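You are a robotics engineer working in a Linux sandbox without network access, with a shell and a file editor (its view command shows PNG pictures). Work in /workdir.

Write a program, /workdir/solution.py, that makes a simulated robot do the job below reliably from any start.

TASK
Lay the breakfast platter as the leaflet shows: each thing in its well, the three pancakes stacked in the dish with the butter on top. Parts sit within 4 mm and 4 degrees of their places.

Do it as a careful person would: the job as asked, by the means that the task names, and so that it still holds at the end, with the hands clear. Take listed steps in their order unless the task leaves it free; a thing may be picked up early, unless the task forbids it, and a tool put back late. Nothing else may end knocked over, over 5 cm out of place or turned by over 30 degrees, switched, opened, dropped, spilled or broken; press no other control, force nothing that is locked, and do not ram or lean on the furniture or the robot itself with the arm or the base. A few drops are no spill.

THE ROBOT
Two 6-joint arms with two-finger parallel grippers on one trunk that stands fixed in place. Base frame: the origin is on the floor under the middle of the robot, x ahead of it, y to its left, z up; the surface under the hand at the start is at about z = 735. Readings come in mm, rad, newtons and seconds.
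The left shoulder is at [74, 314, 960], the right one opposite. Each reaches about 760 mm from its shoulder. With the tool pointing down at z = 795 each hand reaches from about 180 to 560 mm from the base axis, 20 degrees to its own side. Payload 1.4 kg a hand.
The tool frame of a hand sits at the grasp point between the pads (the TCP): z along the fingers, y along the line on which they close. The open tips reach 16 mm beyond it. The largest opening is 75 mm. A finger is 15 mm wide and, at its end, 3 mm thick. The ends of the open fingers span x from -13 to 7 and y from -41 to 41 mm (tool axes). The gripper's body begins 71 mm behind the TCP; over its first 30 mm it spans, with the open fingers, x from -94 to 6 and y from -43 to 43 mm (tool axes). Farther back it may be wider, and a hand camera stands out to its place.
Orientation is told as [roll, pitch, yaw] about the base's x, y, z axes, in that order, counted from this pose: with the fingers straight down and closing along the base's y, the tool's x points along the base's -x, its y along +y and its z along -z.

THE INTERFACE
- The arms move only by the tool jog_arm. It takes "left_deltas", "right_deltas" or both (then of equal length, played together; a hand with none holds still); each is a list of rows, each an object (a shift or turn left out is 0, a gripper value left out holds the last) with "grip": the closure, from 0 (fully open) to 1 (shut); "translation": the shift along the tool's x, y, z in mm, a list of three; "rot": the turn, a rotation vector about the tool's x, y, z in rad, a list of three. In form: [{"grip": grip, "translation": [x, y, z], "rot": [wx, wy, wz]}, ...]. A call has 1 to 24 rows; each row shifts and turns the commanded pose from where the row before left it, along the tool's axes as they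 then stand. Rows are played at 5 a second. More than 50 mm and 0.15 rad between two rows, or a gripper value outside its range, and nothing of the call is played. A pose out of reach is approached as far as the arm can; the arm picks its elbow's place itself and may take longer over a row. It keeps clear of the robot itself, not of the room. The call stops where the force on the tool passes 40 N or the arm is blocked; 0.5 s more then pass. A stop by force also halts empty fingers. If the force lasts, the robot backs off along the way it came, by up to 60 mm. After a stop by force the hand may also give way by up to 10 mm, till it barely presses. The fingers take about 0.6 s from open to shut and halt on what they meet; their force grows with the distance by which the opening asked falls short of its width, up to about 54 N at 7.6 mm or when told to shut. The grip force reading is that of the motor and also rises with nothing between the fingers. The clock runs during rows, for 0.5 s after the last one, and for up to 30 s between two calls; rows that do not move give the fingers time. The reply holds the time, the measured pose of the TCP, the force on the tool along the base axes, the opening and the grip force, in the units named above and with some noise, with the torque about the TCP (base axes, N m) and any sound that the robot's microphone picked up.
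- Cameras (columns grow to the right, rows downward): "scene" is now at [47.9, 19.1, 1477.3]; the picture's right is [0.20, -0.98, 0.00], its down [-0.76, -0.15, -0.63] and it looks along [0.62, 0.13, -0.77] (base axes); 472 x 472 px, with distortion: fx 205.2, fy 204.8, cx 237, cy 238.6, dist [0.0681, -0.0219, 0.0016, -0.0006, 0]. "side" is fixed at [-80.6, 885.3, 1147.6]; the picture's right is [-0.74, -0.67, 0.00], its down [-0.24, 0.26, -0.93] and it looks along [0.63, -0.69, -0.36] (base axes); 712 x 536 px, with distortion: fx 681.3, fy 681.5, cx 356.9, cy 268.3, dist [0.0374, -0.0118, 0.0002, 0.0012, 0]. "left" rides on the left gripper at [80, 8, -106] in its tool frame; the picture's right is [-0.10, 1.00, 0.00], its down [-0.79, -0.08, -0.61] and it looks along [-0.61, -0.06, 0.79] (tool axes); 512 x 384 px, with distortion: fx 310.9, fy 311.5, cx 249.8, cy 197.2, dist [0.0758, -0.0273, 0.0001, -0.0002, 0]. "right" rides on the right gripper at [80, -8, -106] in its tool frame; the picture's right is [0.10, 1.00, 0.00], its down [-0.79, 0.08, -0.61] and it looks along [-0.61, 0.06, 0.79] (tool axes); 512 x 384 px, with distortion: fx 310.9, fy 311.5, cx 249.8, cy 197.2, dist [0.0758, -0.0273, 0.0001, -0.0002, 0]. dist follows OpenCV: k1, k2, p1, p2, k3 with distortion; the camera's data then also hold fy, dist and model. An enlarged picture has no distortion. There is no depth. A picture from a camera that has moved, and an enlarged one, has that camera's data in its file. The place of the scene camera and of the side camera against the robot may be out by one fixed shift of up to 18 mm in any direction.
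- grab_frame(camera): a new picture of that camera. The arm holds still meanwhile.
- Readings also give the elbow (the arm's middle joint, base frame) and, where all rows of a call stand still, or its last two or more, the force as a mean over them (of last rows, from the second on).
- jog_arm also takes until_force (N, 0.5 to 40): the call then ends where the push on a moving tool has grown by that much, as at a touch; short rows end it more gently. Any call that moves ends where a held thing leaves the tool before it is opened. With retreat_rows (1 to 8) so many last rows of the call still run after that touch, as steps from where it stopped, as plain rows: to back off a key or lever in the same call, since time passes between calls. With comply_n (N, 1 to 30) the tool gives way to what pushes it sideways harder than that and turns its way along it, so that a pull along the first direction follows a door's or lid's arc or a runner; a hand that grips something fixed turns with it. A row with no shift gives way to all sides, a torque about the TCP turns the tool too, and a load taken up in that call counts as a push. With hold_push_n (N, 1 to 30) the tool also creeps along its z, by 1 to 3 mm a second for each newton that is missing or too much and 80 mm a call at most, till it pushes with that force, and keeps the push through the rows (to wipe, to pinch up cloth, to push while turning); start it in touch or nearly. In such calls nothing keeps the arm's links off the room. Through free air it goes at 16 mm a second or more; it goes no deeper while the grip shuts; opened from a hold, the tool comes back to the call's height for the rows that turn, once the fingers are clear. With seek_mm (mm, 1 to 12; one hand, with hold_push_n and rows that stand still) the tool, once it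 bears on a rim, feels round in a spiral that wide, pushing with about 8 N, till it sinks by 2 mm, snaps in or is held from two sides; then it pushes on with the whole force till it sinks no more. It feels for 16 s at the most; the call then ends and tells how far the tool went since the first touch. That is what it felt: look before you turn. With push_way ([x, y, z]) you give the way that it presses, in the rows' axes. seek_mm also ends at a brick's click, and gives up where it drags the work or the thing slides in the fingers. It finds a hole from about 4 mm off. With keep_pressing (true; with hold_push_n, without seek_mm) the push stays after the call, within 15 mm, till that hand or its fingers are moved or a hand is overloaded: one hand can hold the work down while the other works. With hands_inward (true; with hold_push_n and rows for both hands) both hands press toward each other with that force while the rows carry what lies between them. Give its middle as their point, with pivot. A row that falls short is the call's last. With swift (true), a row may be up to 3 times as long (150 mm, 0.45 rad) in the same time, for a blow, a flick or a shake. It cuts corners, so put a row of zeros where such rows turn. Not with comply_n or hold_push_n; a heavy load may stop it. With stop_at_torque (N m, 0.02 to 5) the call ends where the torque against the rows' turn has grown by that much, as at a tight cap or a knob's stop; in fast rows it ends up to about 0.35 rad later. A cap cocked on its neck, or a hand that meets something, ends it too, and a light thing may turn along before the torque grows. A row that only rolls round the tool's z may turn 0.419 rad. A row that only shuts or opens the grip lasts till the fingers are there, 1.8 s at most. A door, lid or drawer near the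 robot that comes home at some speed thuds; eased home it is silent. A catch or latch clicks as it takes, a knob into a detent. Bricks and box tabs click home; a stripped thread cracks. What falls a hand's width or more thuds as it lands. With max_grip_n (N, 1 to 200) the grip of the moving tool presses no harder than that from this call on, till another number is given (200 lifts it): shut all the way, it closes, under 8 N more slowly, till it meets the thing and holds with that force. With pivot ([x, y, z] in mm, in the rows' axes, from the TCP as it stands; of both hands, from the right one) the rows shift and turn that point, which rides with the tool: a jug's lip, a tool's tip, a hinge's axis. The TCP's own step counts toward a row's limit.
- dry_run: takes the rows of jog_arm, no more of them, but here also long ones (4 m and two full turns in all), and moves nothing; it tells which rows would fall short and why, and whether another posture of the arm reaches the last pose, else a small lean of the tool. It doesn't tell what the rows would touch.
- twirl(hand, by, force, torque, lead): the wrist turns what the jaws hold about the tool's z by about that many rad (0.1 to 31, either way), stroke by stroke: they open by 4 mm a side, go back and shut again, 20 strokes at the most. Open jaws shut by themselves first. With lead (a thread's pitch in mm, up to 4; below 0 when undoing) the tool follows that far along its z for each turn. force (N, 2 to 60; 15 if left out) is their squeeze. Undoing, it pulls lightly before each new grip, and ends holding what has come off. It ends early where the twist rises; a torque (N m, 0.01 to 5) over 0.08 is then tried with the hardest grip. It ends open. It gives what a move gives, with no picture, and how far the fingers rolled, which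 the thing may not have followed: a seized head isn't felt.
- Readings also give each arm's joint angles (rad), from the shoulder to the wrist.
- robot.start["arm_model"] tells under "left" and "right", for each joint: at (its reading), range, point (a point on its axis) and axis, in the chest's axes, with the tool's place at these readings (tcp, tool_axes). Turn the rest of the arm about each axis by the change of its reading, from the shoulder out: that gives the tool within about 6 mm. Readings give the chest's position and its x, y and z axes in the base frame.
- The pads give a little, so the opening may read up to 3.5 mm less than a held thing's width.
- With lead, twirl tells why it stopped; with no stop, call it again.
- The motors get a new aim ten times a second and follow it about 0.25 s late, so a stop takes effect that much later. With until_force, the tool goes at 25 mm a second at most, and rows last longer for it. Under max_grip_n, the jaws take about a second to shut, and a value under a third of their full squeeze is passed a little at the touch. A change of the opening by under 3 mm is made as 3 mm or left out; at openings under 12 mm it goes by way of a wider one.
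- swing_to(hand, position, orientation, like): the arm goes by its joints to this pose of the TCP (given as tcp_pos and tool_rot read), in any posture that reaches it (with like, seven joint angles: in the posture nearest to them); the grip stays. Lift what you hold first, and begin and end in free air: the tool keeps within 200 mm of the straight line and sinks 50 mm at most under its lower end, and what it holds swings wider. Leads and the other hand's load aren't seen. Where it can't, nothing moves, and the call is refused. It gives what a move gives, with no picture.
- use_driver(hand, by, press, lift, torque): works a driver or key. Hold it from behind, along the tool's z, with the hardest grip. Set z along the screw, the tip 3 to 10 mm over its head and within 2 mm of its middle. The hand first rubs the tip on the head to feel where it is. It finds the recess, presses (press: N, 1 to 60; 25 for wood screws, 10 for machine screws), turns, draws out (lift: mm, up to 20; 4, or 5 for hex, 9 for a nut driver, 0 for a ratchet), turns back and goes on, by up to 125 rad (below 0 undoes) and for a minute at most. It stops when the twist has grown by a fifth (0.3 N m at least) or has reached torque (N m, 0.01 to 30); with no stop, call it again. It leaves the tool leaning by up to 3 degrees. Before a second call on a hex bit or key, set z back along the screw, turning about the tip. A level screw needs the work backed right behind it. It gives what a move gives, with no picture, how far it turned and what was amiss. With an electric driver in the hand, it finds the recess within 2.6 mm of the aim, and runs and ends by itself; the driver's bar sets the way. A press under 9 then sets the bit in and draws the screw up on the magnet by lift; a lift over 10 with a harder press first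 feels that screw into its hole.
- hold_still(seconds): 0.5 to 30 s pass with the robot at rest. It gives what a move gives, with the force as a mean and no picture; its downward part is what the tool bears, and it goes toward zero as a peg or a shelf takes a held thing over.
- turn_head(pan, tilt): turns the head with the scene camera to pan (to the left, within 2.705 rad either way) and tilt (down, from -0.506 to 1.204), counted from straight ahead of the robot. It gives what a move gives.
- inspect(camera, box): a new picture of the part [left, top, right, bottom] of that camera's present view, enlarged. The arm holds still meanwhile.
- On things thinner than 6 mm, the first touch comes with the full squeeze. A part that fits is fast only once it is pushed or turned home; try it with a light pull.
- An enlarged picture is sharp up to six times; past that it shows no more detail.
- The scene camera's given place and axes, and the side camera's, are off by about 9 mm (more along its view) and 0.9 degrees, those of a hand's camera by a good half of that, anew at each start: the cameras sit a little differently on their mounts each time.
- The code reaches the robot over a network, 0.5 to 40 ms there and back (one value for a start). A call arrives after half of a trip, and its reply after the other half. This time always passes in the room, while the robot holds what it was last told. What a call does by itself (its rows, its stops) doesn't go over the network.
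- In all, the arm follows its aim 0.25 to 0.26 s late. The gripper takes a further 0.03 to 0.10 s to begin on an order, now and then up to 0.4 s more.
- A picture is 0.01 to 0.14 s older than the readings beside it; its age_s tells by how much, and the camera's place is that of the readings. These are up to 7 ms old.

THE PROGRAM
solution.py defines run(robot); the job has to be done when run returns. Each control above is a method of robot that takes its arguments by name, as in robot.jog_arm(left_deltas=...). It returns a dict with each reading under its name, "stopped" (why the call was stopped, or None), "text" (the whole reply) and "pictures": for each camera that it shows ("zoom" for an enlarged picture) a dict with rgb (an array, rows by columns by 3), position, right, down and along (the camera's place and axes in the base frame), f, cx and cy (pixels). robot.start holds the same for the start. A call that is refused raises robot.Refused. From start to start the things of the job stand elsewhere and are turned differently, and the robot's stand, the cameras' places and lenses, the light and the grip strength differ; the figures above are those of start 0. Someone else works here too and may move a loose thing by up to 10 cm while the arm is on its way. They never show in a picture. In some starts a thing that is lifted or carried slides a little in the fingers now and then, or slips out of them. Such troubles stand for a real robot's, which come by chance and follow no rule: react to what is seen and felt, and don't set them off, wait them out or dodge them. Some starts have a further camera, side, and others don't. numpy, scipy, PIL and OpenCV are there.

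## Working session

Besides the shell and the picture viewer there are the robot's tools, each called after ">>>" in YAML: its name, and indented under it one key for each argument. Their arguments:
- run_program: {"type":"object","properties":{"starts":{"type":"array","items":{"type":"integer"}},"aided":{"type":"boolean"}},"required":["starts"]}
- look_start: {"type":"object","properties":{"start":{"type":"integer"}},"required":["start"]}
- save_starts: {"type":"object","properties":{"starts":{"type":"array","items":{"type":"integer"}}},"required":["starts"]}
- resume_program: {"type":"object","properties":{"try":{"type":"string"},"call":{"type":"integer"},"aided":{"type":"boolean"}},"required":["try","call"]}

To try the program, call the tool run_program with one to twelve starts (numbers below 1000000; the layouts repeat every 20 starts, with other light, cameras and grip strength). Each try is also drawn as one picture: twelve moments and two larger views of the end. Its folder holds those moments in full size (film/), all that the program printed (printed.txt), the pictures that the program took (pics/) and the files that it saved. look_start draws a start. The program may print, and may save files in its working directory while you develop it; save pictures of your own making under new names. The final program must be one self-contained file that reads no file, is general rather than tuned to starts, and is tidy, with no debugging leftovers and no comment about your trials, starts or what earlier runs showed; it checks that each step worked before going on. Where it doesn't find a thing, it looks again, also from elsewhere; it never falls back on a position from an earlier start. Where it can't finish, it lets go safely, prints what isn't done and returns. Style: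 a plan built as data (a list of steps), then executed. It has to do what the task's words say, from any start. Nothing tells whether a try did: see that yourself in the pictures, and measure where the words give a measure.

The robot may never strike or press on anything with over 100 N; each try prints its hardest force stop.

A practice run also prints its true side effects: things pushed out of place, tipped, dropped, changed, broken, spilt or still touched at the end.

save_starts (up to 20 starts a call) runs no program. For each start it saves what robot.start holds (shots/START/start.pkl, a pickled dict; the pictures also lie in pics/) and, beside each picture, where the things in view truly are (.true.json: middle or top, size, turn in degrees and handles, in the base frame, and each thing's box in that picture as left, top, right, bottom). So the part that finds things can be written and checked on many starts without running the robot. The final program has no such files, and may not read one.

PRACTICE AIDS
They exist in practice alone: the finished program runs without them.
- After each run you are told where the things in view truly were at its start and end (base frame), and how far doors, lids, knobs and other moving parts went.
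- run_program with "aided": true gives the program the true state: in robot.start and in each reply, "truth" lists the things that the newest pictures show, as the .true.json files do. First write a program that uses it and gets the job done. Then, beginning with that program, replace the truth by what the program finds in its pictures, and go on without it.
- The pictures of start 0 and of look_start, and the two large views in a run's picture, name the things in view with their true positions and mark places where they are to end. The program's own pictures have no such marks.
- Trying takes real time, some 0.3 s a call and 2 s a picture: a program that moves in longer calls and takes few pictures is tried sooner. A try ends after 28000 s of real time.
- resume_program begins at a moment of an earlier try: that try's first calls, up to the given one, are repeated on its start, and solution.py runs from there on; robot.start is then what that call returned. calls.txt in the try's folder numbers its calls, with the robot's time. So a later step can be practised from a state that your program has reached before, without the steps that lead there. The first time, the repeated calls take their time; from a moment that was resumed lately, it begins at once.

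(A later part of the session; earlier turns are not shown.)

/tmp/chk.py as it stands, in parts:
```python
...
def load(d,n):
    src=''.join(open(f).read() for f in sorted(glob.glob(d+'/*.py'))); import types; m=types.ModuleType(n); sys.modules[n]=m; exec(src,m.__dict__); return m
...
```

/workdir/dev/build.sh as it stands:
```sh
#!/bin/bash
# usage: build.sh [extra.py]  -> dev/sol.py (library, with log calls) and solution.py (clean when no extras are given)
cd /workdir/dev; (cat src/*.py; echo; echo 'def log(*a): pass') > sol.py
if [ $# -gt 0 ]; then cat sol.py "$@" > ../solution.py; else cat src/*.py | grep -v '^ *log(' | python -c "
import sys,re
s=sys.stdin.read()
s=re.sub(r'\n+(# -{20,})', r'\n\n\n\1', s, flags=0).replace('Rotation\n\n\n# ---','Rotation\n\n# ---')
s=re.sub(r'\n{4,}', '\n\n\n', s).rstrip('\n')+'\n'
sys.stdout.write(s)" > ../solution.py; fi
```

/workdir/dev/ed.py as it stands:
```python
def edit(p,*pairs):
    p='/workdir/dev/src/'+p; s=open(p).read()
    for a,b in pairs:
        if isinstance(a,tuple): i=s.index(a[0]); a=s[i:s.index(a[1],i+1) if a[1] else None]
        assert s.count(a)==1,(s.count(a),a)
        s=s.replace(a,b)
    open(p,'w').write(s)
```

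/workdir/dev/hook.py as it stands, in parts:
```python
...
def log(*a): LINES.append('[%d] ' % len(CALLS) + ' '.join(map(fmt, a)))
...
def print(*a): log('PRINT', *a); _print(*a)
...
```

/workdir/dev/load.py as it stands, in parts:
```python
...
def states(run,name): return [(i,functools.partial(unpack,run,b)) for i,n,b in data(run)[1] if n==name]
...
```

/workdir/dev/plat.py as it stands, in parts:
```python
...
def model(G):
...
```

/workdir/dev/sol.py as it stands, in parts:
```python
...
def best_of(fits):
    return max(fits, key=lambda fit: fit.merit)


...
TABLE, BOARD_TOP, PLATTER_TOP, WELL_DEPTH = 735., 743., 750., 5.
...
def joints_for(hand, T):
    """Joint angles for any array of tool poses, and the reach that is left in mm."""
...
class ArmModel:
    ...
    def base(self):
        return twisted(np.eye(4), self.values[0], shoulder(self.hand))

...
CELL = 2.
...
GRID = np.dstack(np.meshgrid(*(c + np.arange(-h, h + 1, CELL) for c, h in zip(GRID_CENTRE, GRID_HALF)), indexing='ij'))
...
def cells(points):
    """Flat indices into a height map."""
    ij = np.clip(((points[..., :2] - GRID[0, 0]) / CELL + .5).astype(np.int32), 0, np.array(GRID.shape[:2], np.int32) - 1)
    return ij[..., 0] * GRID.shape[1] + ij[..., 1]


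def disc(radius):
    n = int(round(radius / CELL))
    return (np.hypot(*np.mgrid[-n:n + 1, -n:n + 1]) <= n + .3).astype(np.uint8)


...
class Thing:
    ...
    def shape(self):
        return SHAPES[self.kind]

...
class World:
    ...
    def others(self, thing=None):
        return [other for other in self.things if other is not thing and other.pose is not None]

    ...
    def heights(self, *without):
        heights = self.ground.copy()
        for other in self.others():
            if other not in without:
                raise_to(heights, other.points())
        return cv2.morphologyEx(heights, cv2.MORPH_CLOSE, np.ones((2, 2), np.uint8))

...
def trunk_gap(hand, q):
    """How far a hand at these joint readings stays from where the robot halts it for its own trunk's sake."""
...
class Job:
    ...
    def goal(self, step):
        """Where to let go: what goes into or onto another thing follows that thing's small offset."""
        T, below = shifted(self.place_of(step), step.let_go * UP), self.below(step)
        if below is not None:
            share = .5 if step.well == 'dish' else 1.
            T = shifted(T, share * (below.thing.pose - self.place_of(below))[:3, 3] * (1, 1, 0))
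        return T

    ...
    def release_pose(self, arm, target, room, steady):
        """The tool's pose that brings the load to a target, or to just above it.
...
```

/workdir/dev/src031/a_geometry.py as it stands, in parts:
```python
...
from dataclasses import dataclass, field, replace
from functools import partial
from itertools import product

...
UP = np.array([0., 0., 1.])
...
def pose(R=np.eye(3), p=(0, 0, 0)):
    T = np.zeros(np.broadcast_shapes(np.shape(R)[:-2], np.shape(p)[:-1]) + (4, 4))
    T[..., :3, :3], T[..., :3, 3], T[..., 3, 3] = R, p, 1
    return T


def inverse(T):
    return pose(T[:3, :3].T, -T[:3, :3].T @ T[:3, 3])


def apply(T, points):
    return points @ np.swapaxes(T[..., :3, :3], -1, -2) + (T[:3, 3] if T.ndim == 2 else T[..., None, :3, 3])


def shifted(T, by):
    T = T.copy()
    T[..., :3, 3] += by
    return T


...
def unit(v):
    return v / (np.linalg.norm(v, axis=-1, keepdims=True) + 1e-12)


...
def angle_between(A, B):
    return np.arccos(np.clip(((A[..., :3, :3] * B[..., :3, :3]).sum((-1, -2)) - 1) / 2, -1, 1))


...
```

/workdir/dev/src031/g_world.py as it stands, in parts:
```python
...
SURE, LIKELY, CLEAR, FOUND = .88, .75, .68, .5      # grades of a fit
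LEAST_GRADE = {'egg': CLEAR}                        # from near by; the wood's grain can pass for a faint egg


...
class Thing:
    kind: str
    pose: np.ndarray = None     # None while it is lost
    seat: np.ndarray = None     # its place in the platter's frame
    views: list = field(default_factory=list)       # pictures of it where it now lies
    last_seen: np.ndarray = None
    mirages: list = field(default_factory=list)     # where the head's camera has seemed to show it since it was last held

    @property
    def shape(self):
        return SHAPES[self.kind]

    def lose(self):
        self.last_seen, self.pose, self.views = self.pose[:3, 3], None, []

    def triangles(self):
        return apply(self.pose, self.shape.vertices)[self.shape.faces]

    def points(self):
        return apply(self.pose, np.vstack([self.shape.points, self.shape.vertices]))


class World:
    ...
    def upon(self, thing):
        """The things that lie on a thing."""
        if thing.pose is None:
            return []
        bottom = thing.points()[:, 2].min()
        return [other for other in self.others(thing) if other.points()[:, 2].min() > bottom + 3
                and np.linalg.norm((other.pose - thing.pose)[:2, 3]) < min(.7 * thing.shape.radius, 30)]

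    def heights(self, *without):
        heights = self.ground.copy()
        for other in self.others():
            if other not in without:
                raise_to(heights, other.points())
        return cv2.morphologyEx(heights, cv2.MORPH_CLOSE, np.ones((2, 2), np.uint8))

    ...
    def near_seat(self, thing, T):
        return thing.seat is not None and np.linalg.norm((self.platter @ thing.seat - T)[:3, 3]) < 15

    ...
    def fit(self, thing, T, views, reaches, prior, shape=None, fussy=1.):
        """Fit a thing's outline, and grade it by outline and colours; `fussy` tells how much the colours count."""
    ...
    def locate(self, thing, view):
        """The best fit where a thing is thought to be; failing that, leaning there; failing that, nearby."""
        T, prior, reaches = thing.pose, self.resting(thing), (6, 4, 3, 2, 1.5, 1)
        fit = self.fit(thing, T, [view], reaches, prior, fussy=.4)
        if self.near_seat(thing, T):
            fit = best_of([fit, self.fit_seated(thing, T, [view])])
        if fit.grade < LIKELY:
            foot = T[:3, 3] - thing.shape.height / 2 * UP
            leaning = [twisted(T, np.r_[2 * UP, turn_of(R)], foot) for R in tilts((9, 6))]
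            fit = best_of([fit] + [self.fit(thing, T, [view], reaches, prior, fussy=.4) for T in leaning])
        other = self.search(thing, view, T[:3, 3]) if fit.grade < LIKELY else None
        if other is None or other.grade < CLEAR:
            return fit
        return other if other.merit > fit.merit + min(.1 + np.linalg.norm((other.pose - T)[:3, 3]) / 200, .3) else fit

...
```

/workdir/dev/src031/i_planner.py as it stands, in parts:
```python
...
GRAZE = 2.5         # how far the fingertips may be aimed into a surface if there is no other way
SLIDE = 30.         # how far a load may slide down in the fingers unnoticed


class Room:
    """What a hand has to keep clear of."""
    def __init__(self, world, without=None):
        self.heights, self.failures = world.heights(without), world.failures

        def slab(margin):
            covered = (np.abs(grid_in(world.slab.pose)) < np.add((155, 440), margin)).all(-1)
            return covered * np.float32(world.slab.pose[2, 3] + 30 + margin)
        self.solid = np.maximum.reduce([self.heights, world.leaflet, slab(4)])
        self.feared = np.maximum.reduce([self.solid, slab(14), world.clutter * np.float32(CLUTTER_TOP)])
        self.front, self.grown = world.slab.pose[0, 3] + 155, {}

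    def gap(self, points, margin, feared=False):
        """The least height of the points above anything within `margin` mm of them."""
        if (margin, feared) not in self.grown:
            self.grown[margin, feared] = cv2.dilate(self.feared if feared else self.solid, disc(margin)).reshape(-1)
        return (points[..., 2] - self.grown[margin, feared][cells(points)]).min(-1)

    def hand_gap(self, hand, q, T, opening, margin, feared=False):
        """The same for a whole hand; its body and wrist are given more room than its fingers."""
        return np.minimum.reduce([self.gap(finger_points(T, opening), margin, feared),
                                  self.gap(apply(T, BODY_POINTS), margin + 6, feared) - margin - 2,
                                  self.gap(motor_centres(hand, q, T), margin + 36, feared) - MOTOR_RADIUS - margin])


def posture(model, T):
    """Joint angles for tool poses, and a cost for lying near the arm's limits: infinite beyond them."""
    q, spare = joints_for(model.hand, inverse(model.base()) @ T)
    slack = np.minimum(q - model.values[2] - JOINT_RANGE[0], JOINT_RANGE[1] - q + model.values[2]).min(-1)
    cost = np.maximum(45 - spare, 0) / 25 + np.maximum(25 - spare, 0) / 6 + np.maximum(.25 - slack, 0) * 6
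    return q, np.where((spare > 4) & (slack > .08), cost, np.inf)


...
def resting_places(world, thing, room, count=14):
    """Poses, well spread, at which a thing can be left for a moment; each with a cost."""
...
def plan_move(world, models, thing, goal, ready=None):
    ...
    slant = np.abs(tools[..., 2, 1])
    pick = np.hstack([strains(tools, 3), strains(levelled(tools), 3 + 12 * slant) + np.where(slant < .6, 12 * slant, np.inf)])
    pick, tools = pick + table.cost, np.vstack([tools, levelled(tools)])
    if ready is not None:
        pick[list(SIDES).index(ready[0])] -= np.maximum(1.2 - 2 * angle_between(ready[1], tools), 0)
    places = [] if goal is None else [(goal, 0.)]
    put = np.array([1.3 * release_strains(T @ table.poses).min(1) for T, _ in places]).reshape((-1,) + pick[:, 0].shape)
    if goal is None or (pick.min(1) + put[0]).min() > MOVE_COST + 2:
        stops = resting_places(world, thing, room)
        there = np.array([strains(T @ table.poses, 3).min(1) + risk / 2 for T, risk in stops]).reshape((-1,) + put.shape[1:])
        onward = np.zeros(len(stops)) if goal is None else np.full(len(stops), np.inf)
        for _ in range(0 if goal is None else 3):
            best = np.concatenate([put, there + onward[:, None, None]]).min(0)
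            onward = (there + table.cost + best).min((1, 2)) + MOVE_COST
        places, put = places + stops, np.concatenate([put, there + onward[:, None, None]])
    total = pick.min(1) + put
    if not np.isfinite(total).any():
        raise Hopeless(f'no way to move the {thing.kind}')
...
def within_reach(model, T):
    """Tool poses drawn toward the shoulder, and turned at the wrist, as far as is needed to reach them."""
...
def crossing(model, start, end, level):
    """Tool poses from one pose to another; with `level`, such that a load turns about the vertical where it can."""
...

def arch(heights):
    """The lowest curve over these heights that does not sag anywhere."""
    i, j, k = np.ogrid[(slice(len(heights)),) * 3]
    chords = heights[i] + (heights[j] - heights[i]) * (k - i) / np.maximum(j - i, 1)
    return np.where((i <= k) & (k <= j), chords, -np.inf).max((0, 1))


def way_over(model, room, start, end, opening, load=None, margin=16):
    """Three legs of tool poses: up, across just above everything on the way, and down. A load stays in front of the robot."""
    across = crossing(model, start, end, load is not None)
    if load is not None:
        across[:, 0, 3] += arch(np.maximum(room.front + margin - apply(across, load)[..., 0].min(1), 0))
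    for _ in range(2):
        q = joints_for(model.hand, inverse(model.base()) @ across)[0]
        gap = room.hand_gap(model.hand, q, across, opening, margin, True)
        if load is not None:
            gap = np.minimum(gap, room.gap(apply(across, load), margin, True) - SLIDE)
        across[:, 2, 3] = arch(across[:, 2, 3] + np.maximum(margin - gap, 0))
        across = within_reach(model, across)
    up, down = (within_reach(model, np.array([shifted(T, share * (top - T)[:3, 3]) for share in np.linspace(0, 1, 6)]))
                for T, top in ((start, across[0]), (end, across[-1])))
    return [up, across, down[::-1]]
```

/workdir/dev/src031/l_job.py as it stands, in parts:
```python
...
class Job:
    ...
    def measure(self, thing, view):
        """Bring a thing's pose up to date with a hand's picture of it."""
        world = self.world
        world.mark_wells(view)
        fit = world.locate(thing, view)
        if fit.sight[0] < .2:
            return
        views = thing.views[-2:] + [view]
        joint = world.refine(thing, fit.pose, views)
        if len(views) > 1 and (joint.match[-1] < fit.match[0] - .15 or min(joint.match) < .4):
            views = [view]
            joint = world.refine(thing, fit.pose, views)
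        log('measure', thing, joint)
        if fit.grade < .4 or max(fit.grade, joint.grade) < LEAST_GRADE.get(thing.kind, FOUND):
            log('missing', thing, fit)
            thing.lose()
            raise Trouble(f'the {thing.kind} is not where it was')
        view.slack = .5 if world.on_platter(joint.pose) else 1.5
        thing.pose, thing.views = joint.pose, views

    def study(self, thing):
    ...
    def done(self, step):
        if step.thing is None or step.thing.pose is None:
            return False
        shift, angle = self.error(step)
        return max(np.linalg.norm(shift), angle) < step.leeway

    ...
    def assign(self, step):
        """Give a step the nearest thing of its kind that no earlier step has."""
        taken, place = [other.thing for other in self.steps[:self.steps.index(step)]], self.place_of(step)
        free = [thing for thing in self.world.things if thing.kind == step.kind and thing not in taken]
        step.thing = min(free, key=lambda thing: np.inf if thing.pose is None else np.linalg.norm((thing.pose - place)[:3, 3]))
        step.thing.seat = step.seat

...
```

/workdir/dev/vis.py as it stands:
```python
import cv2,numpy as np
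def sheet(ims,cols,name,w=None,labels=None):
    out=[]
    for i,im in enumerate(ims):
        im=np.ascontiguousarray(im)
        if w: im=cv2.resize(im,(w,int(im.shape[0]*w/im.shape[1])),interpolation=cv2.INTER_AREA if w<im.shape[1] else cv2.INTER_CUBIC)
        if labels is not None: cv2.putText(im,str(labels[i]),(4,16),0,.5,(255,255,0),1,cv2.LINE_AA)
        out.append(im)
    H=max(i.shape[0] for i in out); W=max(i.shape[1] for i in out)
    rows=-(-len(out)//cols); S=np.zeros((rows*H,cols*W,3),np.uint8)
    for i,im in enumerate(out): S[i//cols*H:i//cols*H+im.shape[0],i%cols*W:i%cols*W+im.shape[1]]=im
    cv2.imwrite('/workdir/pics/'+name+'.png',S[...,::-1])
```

```bash
cd /workdir/dev && python - <<'EOF'
from ed import edit
edit('a_geometry.py',("from functools import partial\n","from functools import cached_property, partial\n"))
edit('i_planner.py',
 ("SLIDE = 30.         # how far a load may slide down in the fingers unnoticed\n",
  "SLIDE = 30.         # how far a load may slide down in the fingers unnoticed\n"
  "# Sideways bows of a path in mm: of its whole length, and of its two halves against each other.\n"
  "BOWS = np.array(list(product(range(-200, 201, 20), range(-80, 81, 20))))\n"),
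 ("        self.heights, self.failures = world.heights(without), world.failures\n",
  "        self.world, self.heights, self.failures = world, world.heights(without), world.failures\n"),
 ("    def gap(self, points, margin, feared=False):\n",
  '''    @cached_property
    def hazard(self):
        """How bad it would be to drop something at each place: the taller what stands there, the worse; also off the table."""
        standing = self.feared - self.world.ground
        hazard = np.maximum(np.minimum(standing / 12, .5) + np.minimum(standing / 40, 2), ~self.world.on_table.reshape(standing.shape))
        return cv2.GaussianBlur(cv2.dilate(hazard, disc(10)), (0, 0), 10 / CELL).reshape(-1)

    def gap(self, points, margin, feared=False):
'''),
 (("def arch(heights)",None),'''def arch(heights):
    """The lowest curve over each row of heights that does not sag anywhere."""
    i, j, k = np.ogrid[(slice(heights.shape[-1]),) * 3]
    chords = heights[..., i] + (heights[..., j] - heights[..., i]) * (k - i) / np.maximum(j - i, 1)
    return np.where((i <= k) & (k <= j), chords, -np.inf).max((-3, -2))


def way_over(model, room, start, end, opening, load=None, margin=16):
    """Three legs of tool poses: up, across just above everything on the way, and down.

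    A load stays in front of the robot, and goes round what would suffer if it fell.
    """
    def joints(T):
        return joints_for(model.hand, inverse(model.base()) @ T)[0]

    def headroom(T):
        gap = room.hand_gap(model.hand, joints(T), T, opening, margin, True)
        return gap if load is None else np.minimum(gap, room.gap(apply(T, load), margin, True) - SLIDE)

    across = direct = crossing(model, start, end, load is not None)
    if load is not None:
        bows = BOWS @ np.sin(np.outer((1, 2), np.linspace(0, np.pi, len(direct))))
        across = pose(direct[:, :3, :3], direct[:, :3, 3] + bows[..., None] * unit(np.cross(UP, (end - start)[:3, 3])))
        across[..., 0, 3] += arch(np.maximum(room.front + margin - apply(across, load)[..., 0].min(-1), 0))
    for _ in range(2):
        across[..., 2, 3] = arch(across[..., 2, 3] + np.maximum(margin - headroom(across), 0))
        across = within_reach(model, across)
    if load is not None:
        points, q = apply(across, load), joints(across)
        risk = room.hazard[cells(points)].max(-1) + (points[..., 2].min(-1) - TABLE) / 300
        length = np.linalg.norm(np.gradient(across[..., :3, 3], axis=1), axis=-1)
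        awkward = [headroom(across) < margin - 4, trunk_gap(model.hand, q - model.values[2]) < 15,
                   angle_between(across, direct) > .1, np.abs(np.gradient(q, axis=1)).max(-1) > .25]
        cost = length * risk + 100 * sum(awkward) + np.minimum(posture(model, across)[1], 5)
        log('bow', BOWS[cost.sum(1).argmin()], cost.sum(1)[len(BOWS) // 2], cost.sum(1).min())
        across = across[cost.sum(1).argmin()]
    up, down = (within_reach(model, np.array([shifted(T, share * (top - T)[:3, 3]) for share in np.linspace(0, 1, 6)]))
                for T, top in ((start, across[0]), (end, across[-1])))
    return [up, across, down[::-1]]

'''))
EOF
bash build.sh hook.py snap.py; cat > wy1.py <<'EOF'
from load import *
import time
BW=sol.BOWS.copy(); ims=[]; lab=[]; tot=np.zeros((2,4))
for run in sys.argv[1].split(','):
    P={}; 
    for i,get in states(run,'deliver'):
        job,a=get(); arm,target=a[0],a[1]; step=a[2] if len(a)>2 else None
        w=job.world; room=Room(w,arm.load)
        try: T=job.release_pose(arm,job.goal(step) if step else target,room,False)
        except Trouble: continue
        arm.offset=np.eye(4); load=apply(arm.held,arm.load.shape.points[:200]); res=[]
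        for B in (BW[len(BW)//2:len(BW)//2+1],BW):
            sol.BOWS=B; t=time.time(); legs=way_over(arm.model,room,arm.tool,within_reach(arm.model,shifted(T,(SLIDE+8)*UP)),arm.opening,load); t=time.time()-t
            p=(legs[1]@arm.held)[:,:3,3]; ds=np.linalg.norm(np.gradient(p,axis=0),axis=1)
            pts=apply(legs[1],load); dish=apply(w.platter,np.array([-40.,0,0]))
            over=(np.linalg.norm(pts[...,:2]-dish[:2],axis=-1).min(1)<55)*(arm.load.kind not in('dish','pancake','butter'))
            res.append((p,ds.sum(),(ds*over).sum(),(ds*room.hazard[cells(pts)].max(1)).sum(),(ds*(pts[...,2].min(1)-750)).sum()))
        tot+=[r[1:] for r in res]
        if arm.load.kind in sys.argv[2].split(',') and len(ims)<20:
            h=room.feared; im=np.clip((h-735)*2.2+40,0,255).astype(np.uint8); im=np.dstack([im,im,im]); im[~w.on_table.reshape(h.shape)]//=2
            for (p,*_),c in zip(res,((255,60,60),(60,255,60))):
                ij=((p[:,:2]-GRID[0,0])/CELL)[:,::-1].astype(np.int32); cv2.polylines(im,[ij],False,c,1)
            c=((w.platter[:2,3]-GRID[0,0])/CELL).astype(int); ims.append(im[max(c[0]-130,0):c[0]+100,c[1]-200:c[1]+200][::-1,::-1]); lab.append('%s %s %s %.1fs z%d>%d'%(run[4:],arm.load.kind,arm.hand[0],t,res[0][4]/res[0][1],res[1][4]/res[1][1]))
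print('length, over dish, hazard, mean height'); tot[:,3]/=tot[:,0]; print(tot)
vis.sheet(ims,4,'ways',360,lab)
EOF
python wy1.py 029_69,029_72 'egg cup,cruet,pot,egg,lid,napkin,fork' 2>&1 | tail
```

```text
length, over dish, hazard, mean height
[[14020.04   872.55 13649.03    85.35]
 [13682.66   964.23  9539.43    74.58]]
```

View /workdir/pics/ways.png

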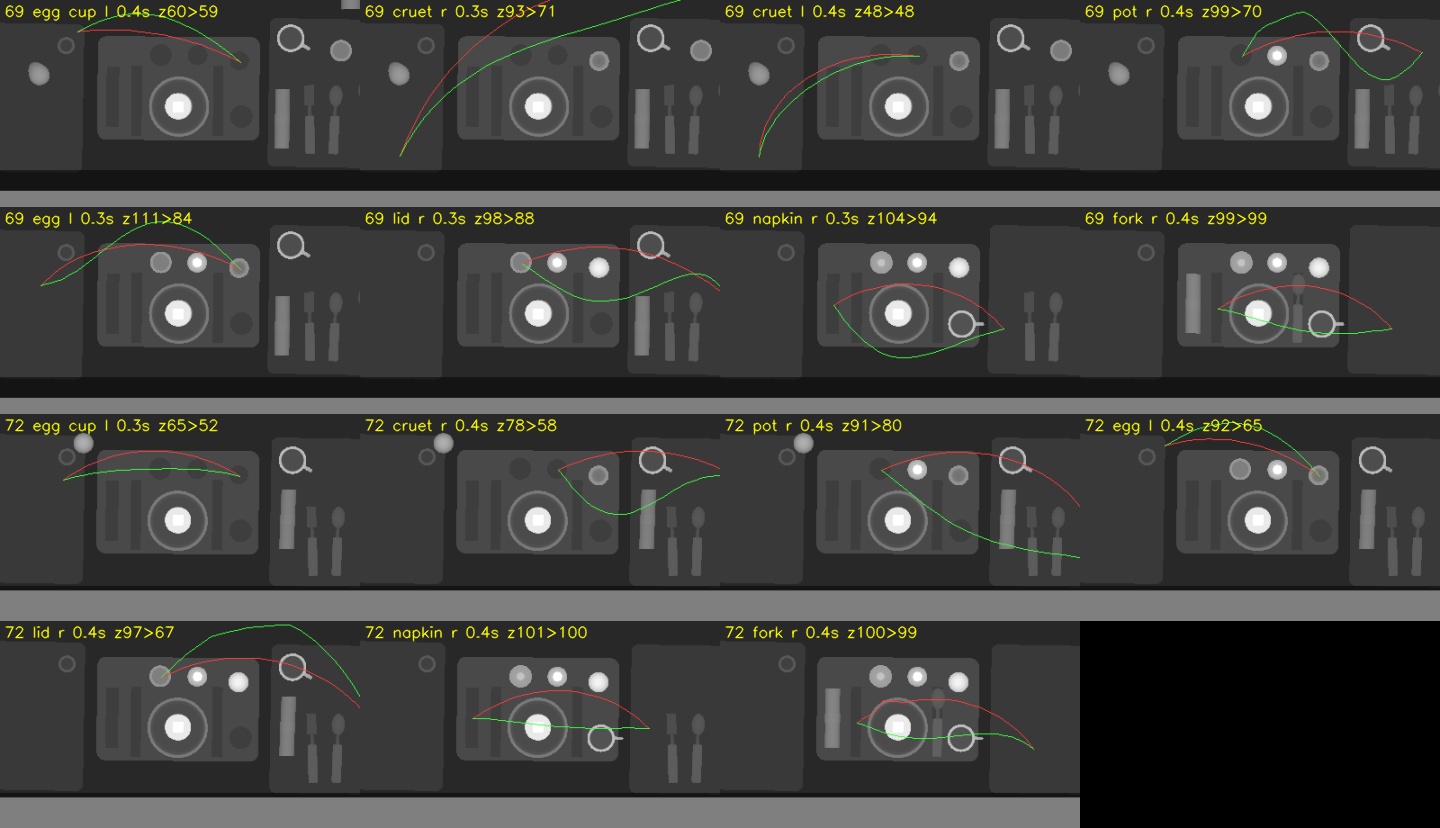

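```bash
cd /workdir/dev && python - <<'EOF'
from ed import edit
edit('i_planner.py',
 ("""        hazard = np.maximum(np.minimum(standing / 12, .5) + np.minimum(standing / 40, 2), ~self.world.on_table.reshape(standing.shape))
        return cv2.GaussianBlur(cv2.dilate(hazard, disc(10)), (0, 0), 10 / CELL).reshape(-1)
""","""        hazard = np.minimum(standing / 25, .4) + np.minimum(standing / 45, 2) ** 2
        hazard = np.maximum(hazard, 2 * ~self.world.on_table.reshape(hazard.shape))
        return cv2.GaussianBlur(cv2.dilate(hazard, disc(14)), (0, 0), 12 / CELL).reshape(-1)
"""),
 ("room.hazard[cells(points)].max(-1)","room.hazard[cells(points)].mean(-1)"),
 ("""        stops = resting_places(world, thing, room)
""","""        here, end = thing.pose[:3, 3], (thing.pose if goal is None else goal)[:3, 3]
        stops = [(T, risk + (np.linalg.norm(T[:3, 3] - (here, end), axis=1).sum() - np.linalg.norm(end - here)) / 500)
                 for T, risk in resting_places(world, thing, room)]
"""))
EOF
bash build.sh hook.py snap.py; python wy1.py 029_69,029_72 'egg cup,cruet,pot,egg,lid,napkin,fork' 2>&1 | tail
```

```text
length, over dish, hazard, mean height
[[14020.04   872.55 16280.97    85.35]
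 [13925.15   699.22 10110.2     73.81]]
```

View /workdir/pics/ways.png

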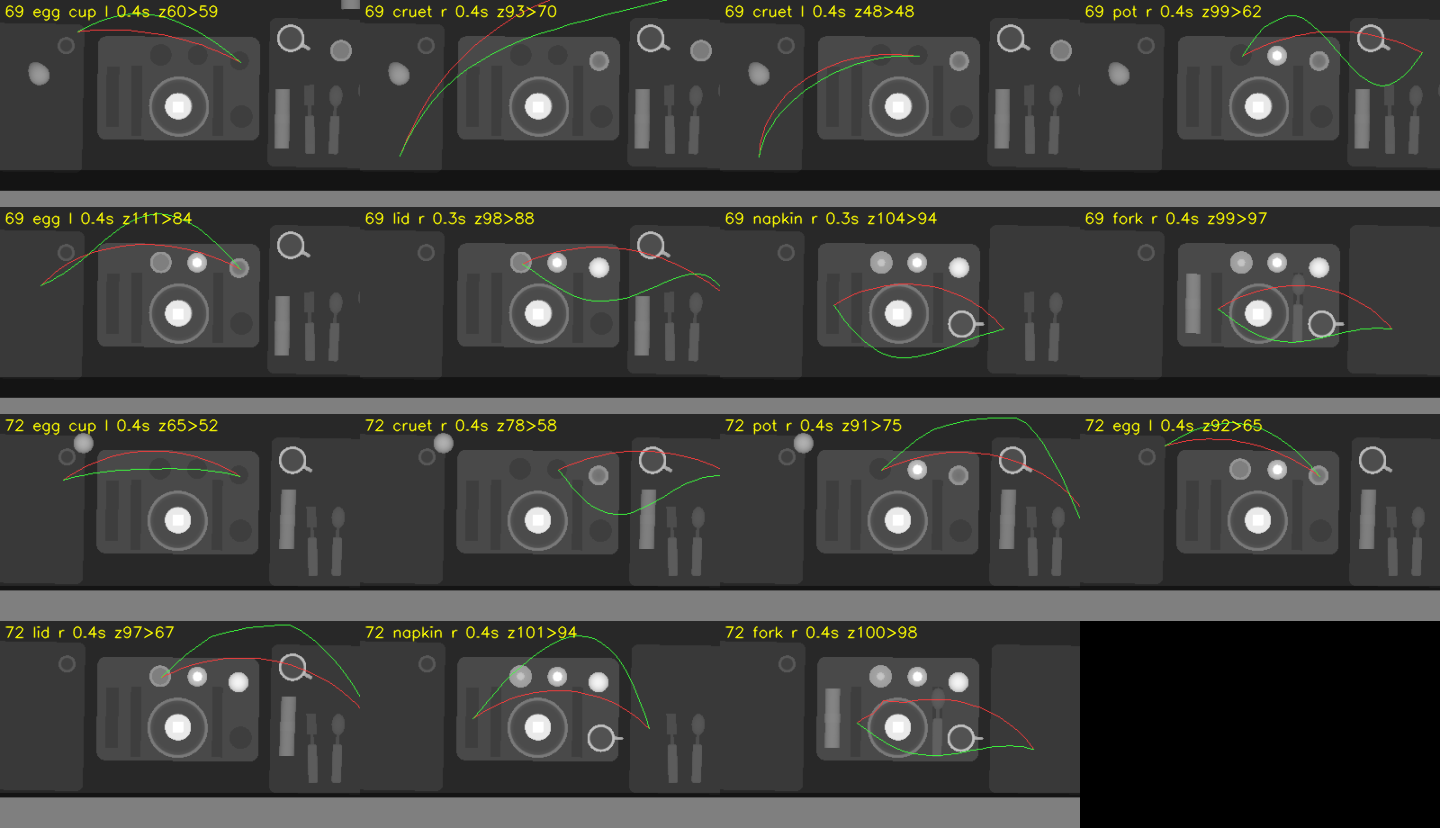

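```bash
cd /workdir/dev && grep 'measure cruet\|pick cruet' ../runs/032_start48/log.txt | tail -14 | sed 's/  */ /g' | cut -c1-110; python - <<'EOF'
from load import *
for run,call in (('032_48',None),('032_42',None)):
    for i,get in states(run,'measure'):
        job,a=get()
        if a[0].kind=='cruet' and i>260:
            w=job.world; p=a[0].pose[:3,3]; print(run,i,apply(inverse(w.platter),p).round(),w.clutter.reshape(-1)[cells(a[0].points())].mean().round(2))
            break
import glob,re
# how far from the platter do true things start?
print(max(abs(apply(inverse(j.world.platter),t.pose[:3,3])[1]) for r in ('029_64','029_67','029_70','029_75') for j in [states(r,'approach')[0][1]()[0]] for t in j.world.others()))
EOF
```

```text
[266] measure cruet p[ 583. -296. 788.7] z[0. 0.01 1. ] g0.80 m0.64,0.98 s1.00,0.93
[278] pick cruet right True tilt 34.39 open 63.60 miss [-0.7 0.6 1.1] opening 41.40 27.90
[434] measure cruet p[ 732. -472.5 755.7] z[ 0.47 -0.88 0. ] g0.66 m0.72,0.61 s0.48,0.55
[445] measure cruet p[ 726.4 -472.3 756.3] z[ 0.47 -0.88 -0. ] g0.56 m0.64,0.53,0.53 s0.49,0.56,0.75
[464] measure cruet p[ 731.4 -477. 756.1] z[ 0.49 -0.87 0.01] g0.53 m0.57,0.50,0.52 s0.60,0.77,1.00
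[466] measure cruet p[ 743.3 -479.9 756. ] z[ 0.49 -0.87 -0.01] g0.43 m0.46,0.42,0.43 s0.82,0.97,1.00
032_48 266 [ 104. -383.   38.] 0.0
032_42 263 [258. 549.  31.] 0.31
473.34134342943395
```

```bash
cd /workdir/dev && cat ../runs/02[3-6]_*/log.txt | grep '\] measure cruet' | grep -o ' g[01]\.[0-9]*' | sort | head -14 | tr '\n' ' '; cat ../runs/02[3-6]_*/log.txt | grep -c '\] measure cruet'; python - <<'EOF'
from ed import edit
edit('g_world.py',
 ("LEAST_GRADE = {'egg': CLEAR}                        # from near by; the wood's grain can pass for a faint egg\n",
  "WOOD_LIKE = ('egg', 'cruet')                        # kinds for which wood and its shadows can pass\n"),
 ("    last_seen: np.ndarray = None\n","    hidden: bool = False        # whether it is only presumed to lie under another thing\n    last_seen: np.ndarray = None\n"),
 ("        self.last_seen, self.pose, self.views = self.pose[:3, 3], None, []\n",
  "        self.last_seen, self.pose, self.views, self.hidden = self.pose[:3, 3], None, [], False\n"),
 ("    def heights(self, *without):\n",
  '''    def beneath_others(self, thing):
        """The poses that a thing would have right under each of the things that lie on it, the lowest first."""
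        above = sorted(self.upon(thing), key=lambda other: other.pose[2, 3])
        return [shifted(thing.pose, (other.pose - thing.pose)[:3, 3] * (1, 1, 0)) for other in above]

    def miss(self, thing):
        """A thing that does not show where it was is lost; but a pancake may be hidden under the next one."""
        if any(thing.kind == other.kind for other in self.upon(thing)):
            thing.pose, thing.views, thing.hidden = self.beneath_others(thing)[0], [], True
        else:
            thing.lose()

    def least_grade(self, thing, T):
        """How good a fit from near by has to be to be believed."""
        return CLEAR if thing.kind in WOOD_LIKE or self.clutter.reshape(-1)[cells(T[:3, 3])] else FOUND

    def heights(self, *without):
'''),
 ("""        fit = self.fit(thing, T, [view], reaches, prior, fussy=.4)
        if self.near_seat(thing, T):
""","""        fit = best_of(self.fit(thing, start, [view], reaches, prior, fussy=.4) for start in [T] + self.beneath_others(thing))
        if self.near_seat(thing, T):
"""))
edit('l_job.py',
 ("LEAST_GRADE.get(thing.kind, FOUND):","world.least_grade(thing, joint.pose):"),
 ("""            log('missing', thing, fit)
            thing.lose()
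""","""            log('missing', thing, fit)
            world.miss(thing)
"""),
 ("        thing.pose, thing.views = joint.pose, views\n","        thing.pose, thing.views, thing.hidden = joint.pose, views, False\n"),
 ("        if step.thing is None or step.thing.pose is None:\n","        if step.thing is None or step.thing.pose is None or step.thing.hidden:\n"),
 ('''"""Give a step the nearest thing of its kind that no earlier step has."""''',
  '''"""Give a step the nearest thing of its kind that no earlier step has. A lost one counts as near: it may be in the way."""'''),
 ("np.inf if thing.pose is None else np.linalg.norm((thing.pose - place)[:3, 3]))","10 if thing.pose is None else np.linalg.norm((thing.pose - place)[:3, 3]))"))
EOF
grep -n 'LEAST_GRADE' src/*.py; sed -n '/def in_the_way/,/def neighbour/p' src/l_job.py
```

```text
 g0.35  g0.60  g0.61  g0.65  g0.69  g0.72  g0.72  g0.72  g0.73  g0.73  g0.74  g0.74  g0.74  g0.75 160
    def in_the_way(self, step):
        """The topmost thing, if any, that lies on this step's thing or on its place."""
        earlier = [other.thing for other in self.steps[:self.steps.index(step)] if other.well == step.well or self.done(other)]
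        thing, found = step.thing, []
        for T, level in ((thing.pose, thing.pose[2, 3]), (self.place_of(step), 0)):
            covered = np.zeros(GRID.shape[0] * GRID.shape[1], bool)
            covered[cells(apply(T, thing.shape.points))] = True
            found += [other for other in self.world.others(thing) if other not in earlier
                      and other.pose[2, 3] > level and covered[cells(other.points())].sum() > 120]
        return max(found, key=lambda other: other.pose[2, 3], default=None)

    def neighbour(self, thing):
```

```bash
cd /workdir; ls; ls dev dev/src; wc -l dev/src/*.py; cat dev/build.sh
```

```text
dev
pics
runs
shots
solution.py
start0
dev:
a9.py
a9b.py
aims.py
anch_017_1.pkl
anch_017_18.pkl
anch_017_2.pkl
anch_017_3.pkl
bm1.py
brief.py
build.sh
cal.py
cal20.pkl
cam.py
clean031.py
clear.py
cmp.py
col.pkl
cu1.py
cu2.py
cu3.py
data.py
di1.py
drop.py
drop2.py
dset.py
ed.py
eg7.py
ends.py
exp1.py
exp10.py
exp11.py
exp2.py
exp3.py
exp4.py
exp5.py
exp6.py
exp7.py
exp8.py
exp9.py
exp_body.py
f1.py
f2.py
f3.py
f4.py
f5.py
f6.py
f7.py
fitbody.py
fitbody2.py
fitplay.py
fr.py
fr2.py
fr3.py
g1.py
g2.py
gr1.py
gs1.py
harness.py
he1.py
he2.py
he3.py
he4.py
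he5.py
he6.py
hook.py
judge.py
kin.py
load.py
mem1.py
mkanch.py
models20.pkl
mv1.py
nw1.py
op2.py
op3.py
p1.py
p2.py
p3.py
par.sh
ph1.py
plat.py
po1.py
poses14.pkl
r7.sh
refposes.pkl
replay.py
resnap.py
ro1.py
ro2.py
ro3.py
ro4.py
same.py
sc1.py
sc2.py
sc3.py
se1.py
seq.py
show.py
side17.pkl
sl1.py
smoke.py
snap.py
sol.py
sp1.py
sp2.py
sp3.py
sp4.py
sp5.py
src
src029
src031
t1.py
t10.py
t11.py
t2.py
t3.py
t4.py
t44.py
t44b.py
t44c.py
t47.py
t49.py
t5.py
t55.py
t55b.py
t6.py
t7.py
t8.py
t9.py
tools_list.py
track.py
truth.py
v1.py
v2.py
v3.py
v4.py
v5.py
v6.py
v7.py
vis.py
wy1.py

dev/src:
a_geometry.py
b_shapes.py
c_parts.py
d_vision.py
e_platter.py
f_kinematics.py
g_world.py
h_hand.py
i_planner.py
j_arm.py
k_plan.py
l_job.py
   119 dev/src/a_geometry.py
    78 dev/src/b_shapes.py
    81 dev/src/c_parts.py
   200 dev/src/d_vision.py
   101 dev/src/e_platter.py
   117 dev/src/f_kinematics.py
   503 dev/src/g_world.py
   125 dev/src/h_hand.py
   267 dev/src/i_planner.py
   228 dev/src/j_arm.py
    41 dev/src/k_plan.py
   575 dev/src/l_job.py
  2435 total
#!/bin/bash
# usage: build.sh [extra.py]  -> dev/sol.py (library, with log calls) and solution.py (clean when no extras are given)
cd /workdir/dev; (cat src/*.py; echo; echo 'def log(*a): pass') > sol.py
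if [ $# -gt 0 ]; then cat sol.py "$@" > ../solution.py; else cat src/*.py | grep -v '^ *log(' | python -c "
import sys,re
s=sys.stdin.read()
s=re.sub(r'\n+(# -{20,})', r'\n\n\n\1', s, flags=0).replace('Rotation\n\n\n# ---','Rotation\n\n# ---')
s=re.sub(r'\n{4,}', '\n\n\n', s).rstrip('\n')+'\n'
sys.stdout.write(s)" > ../solution.py; fi
```

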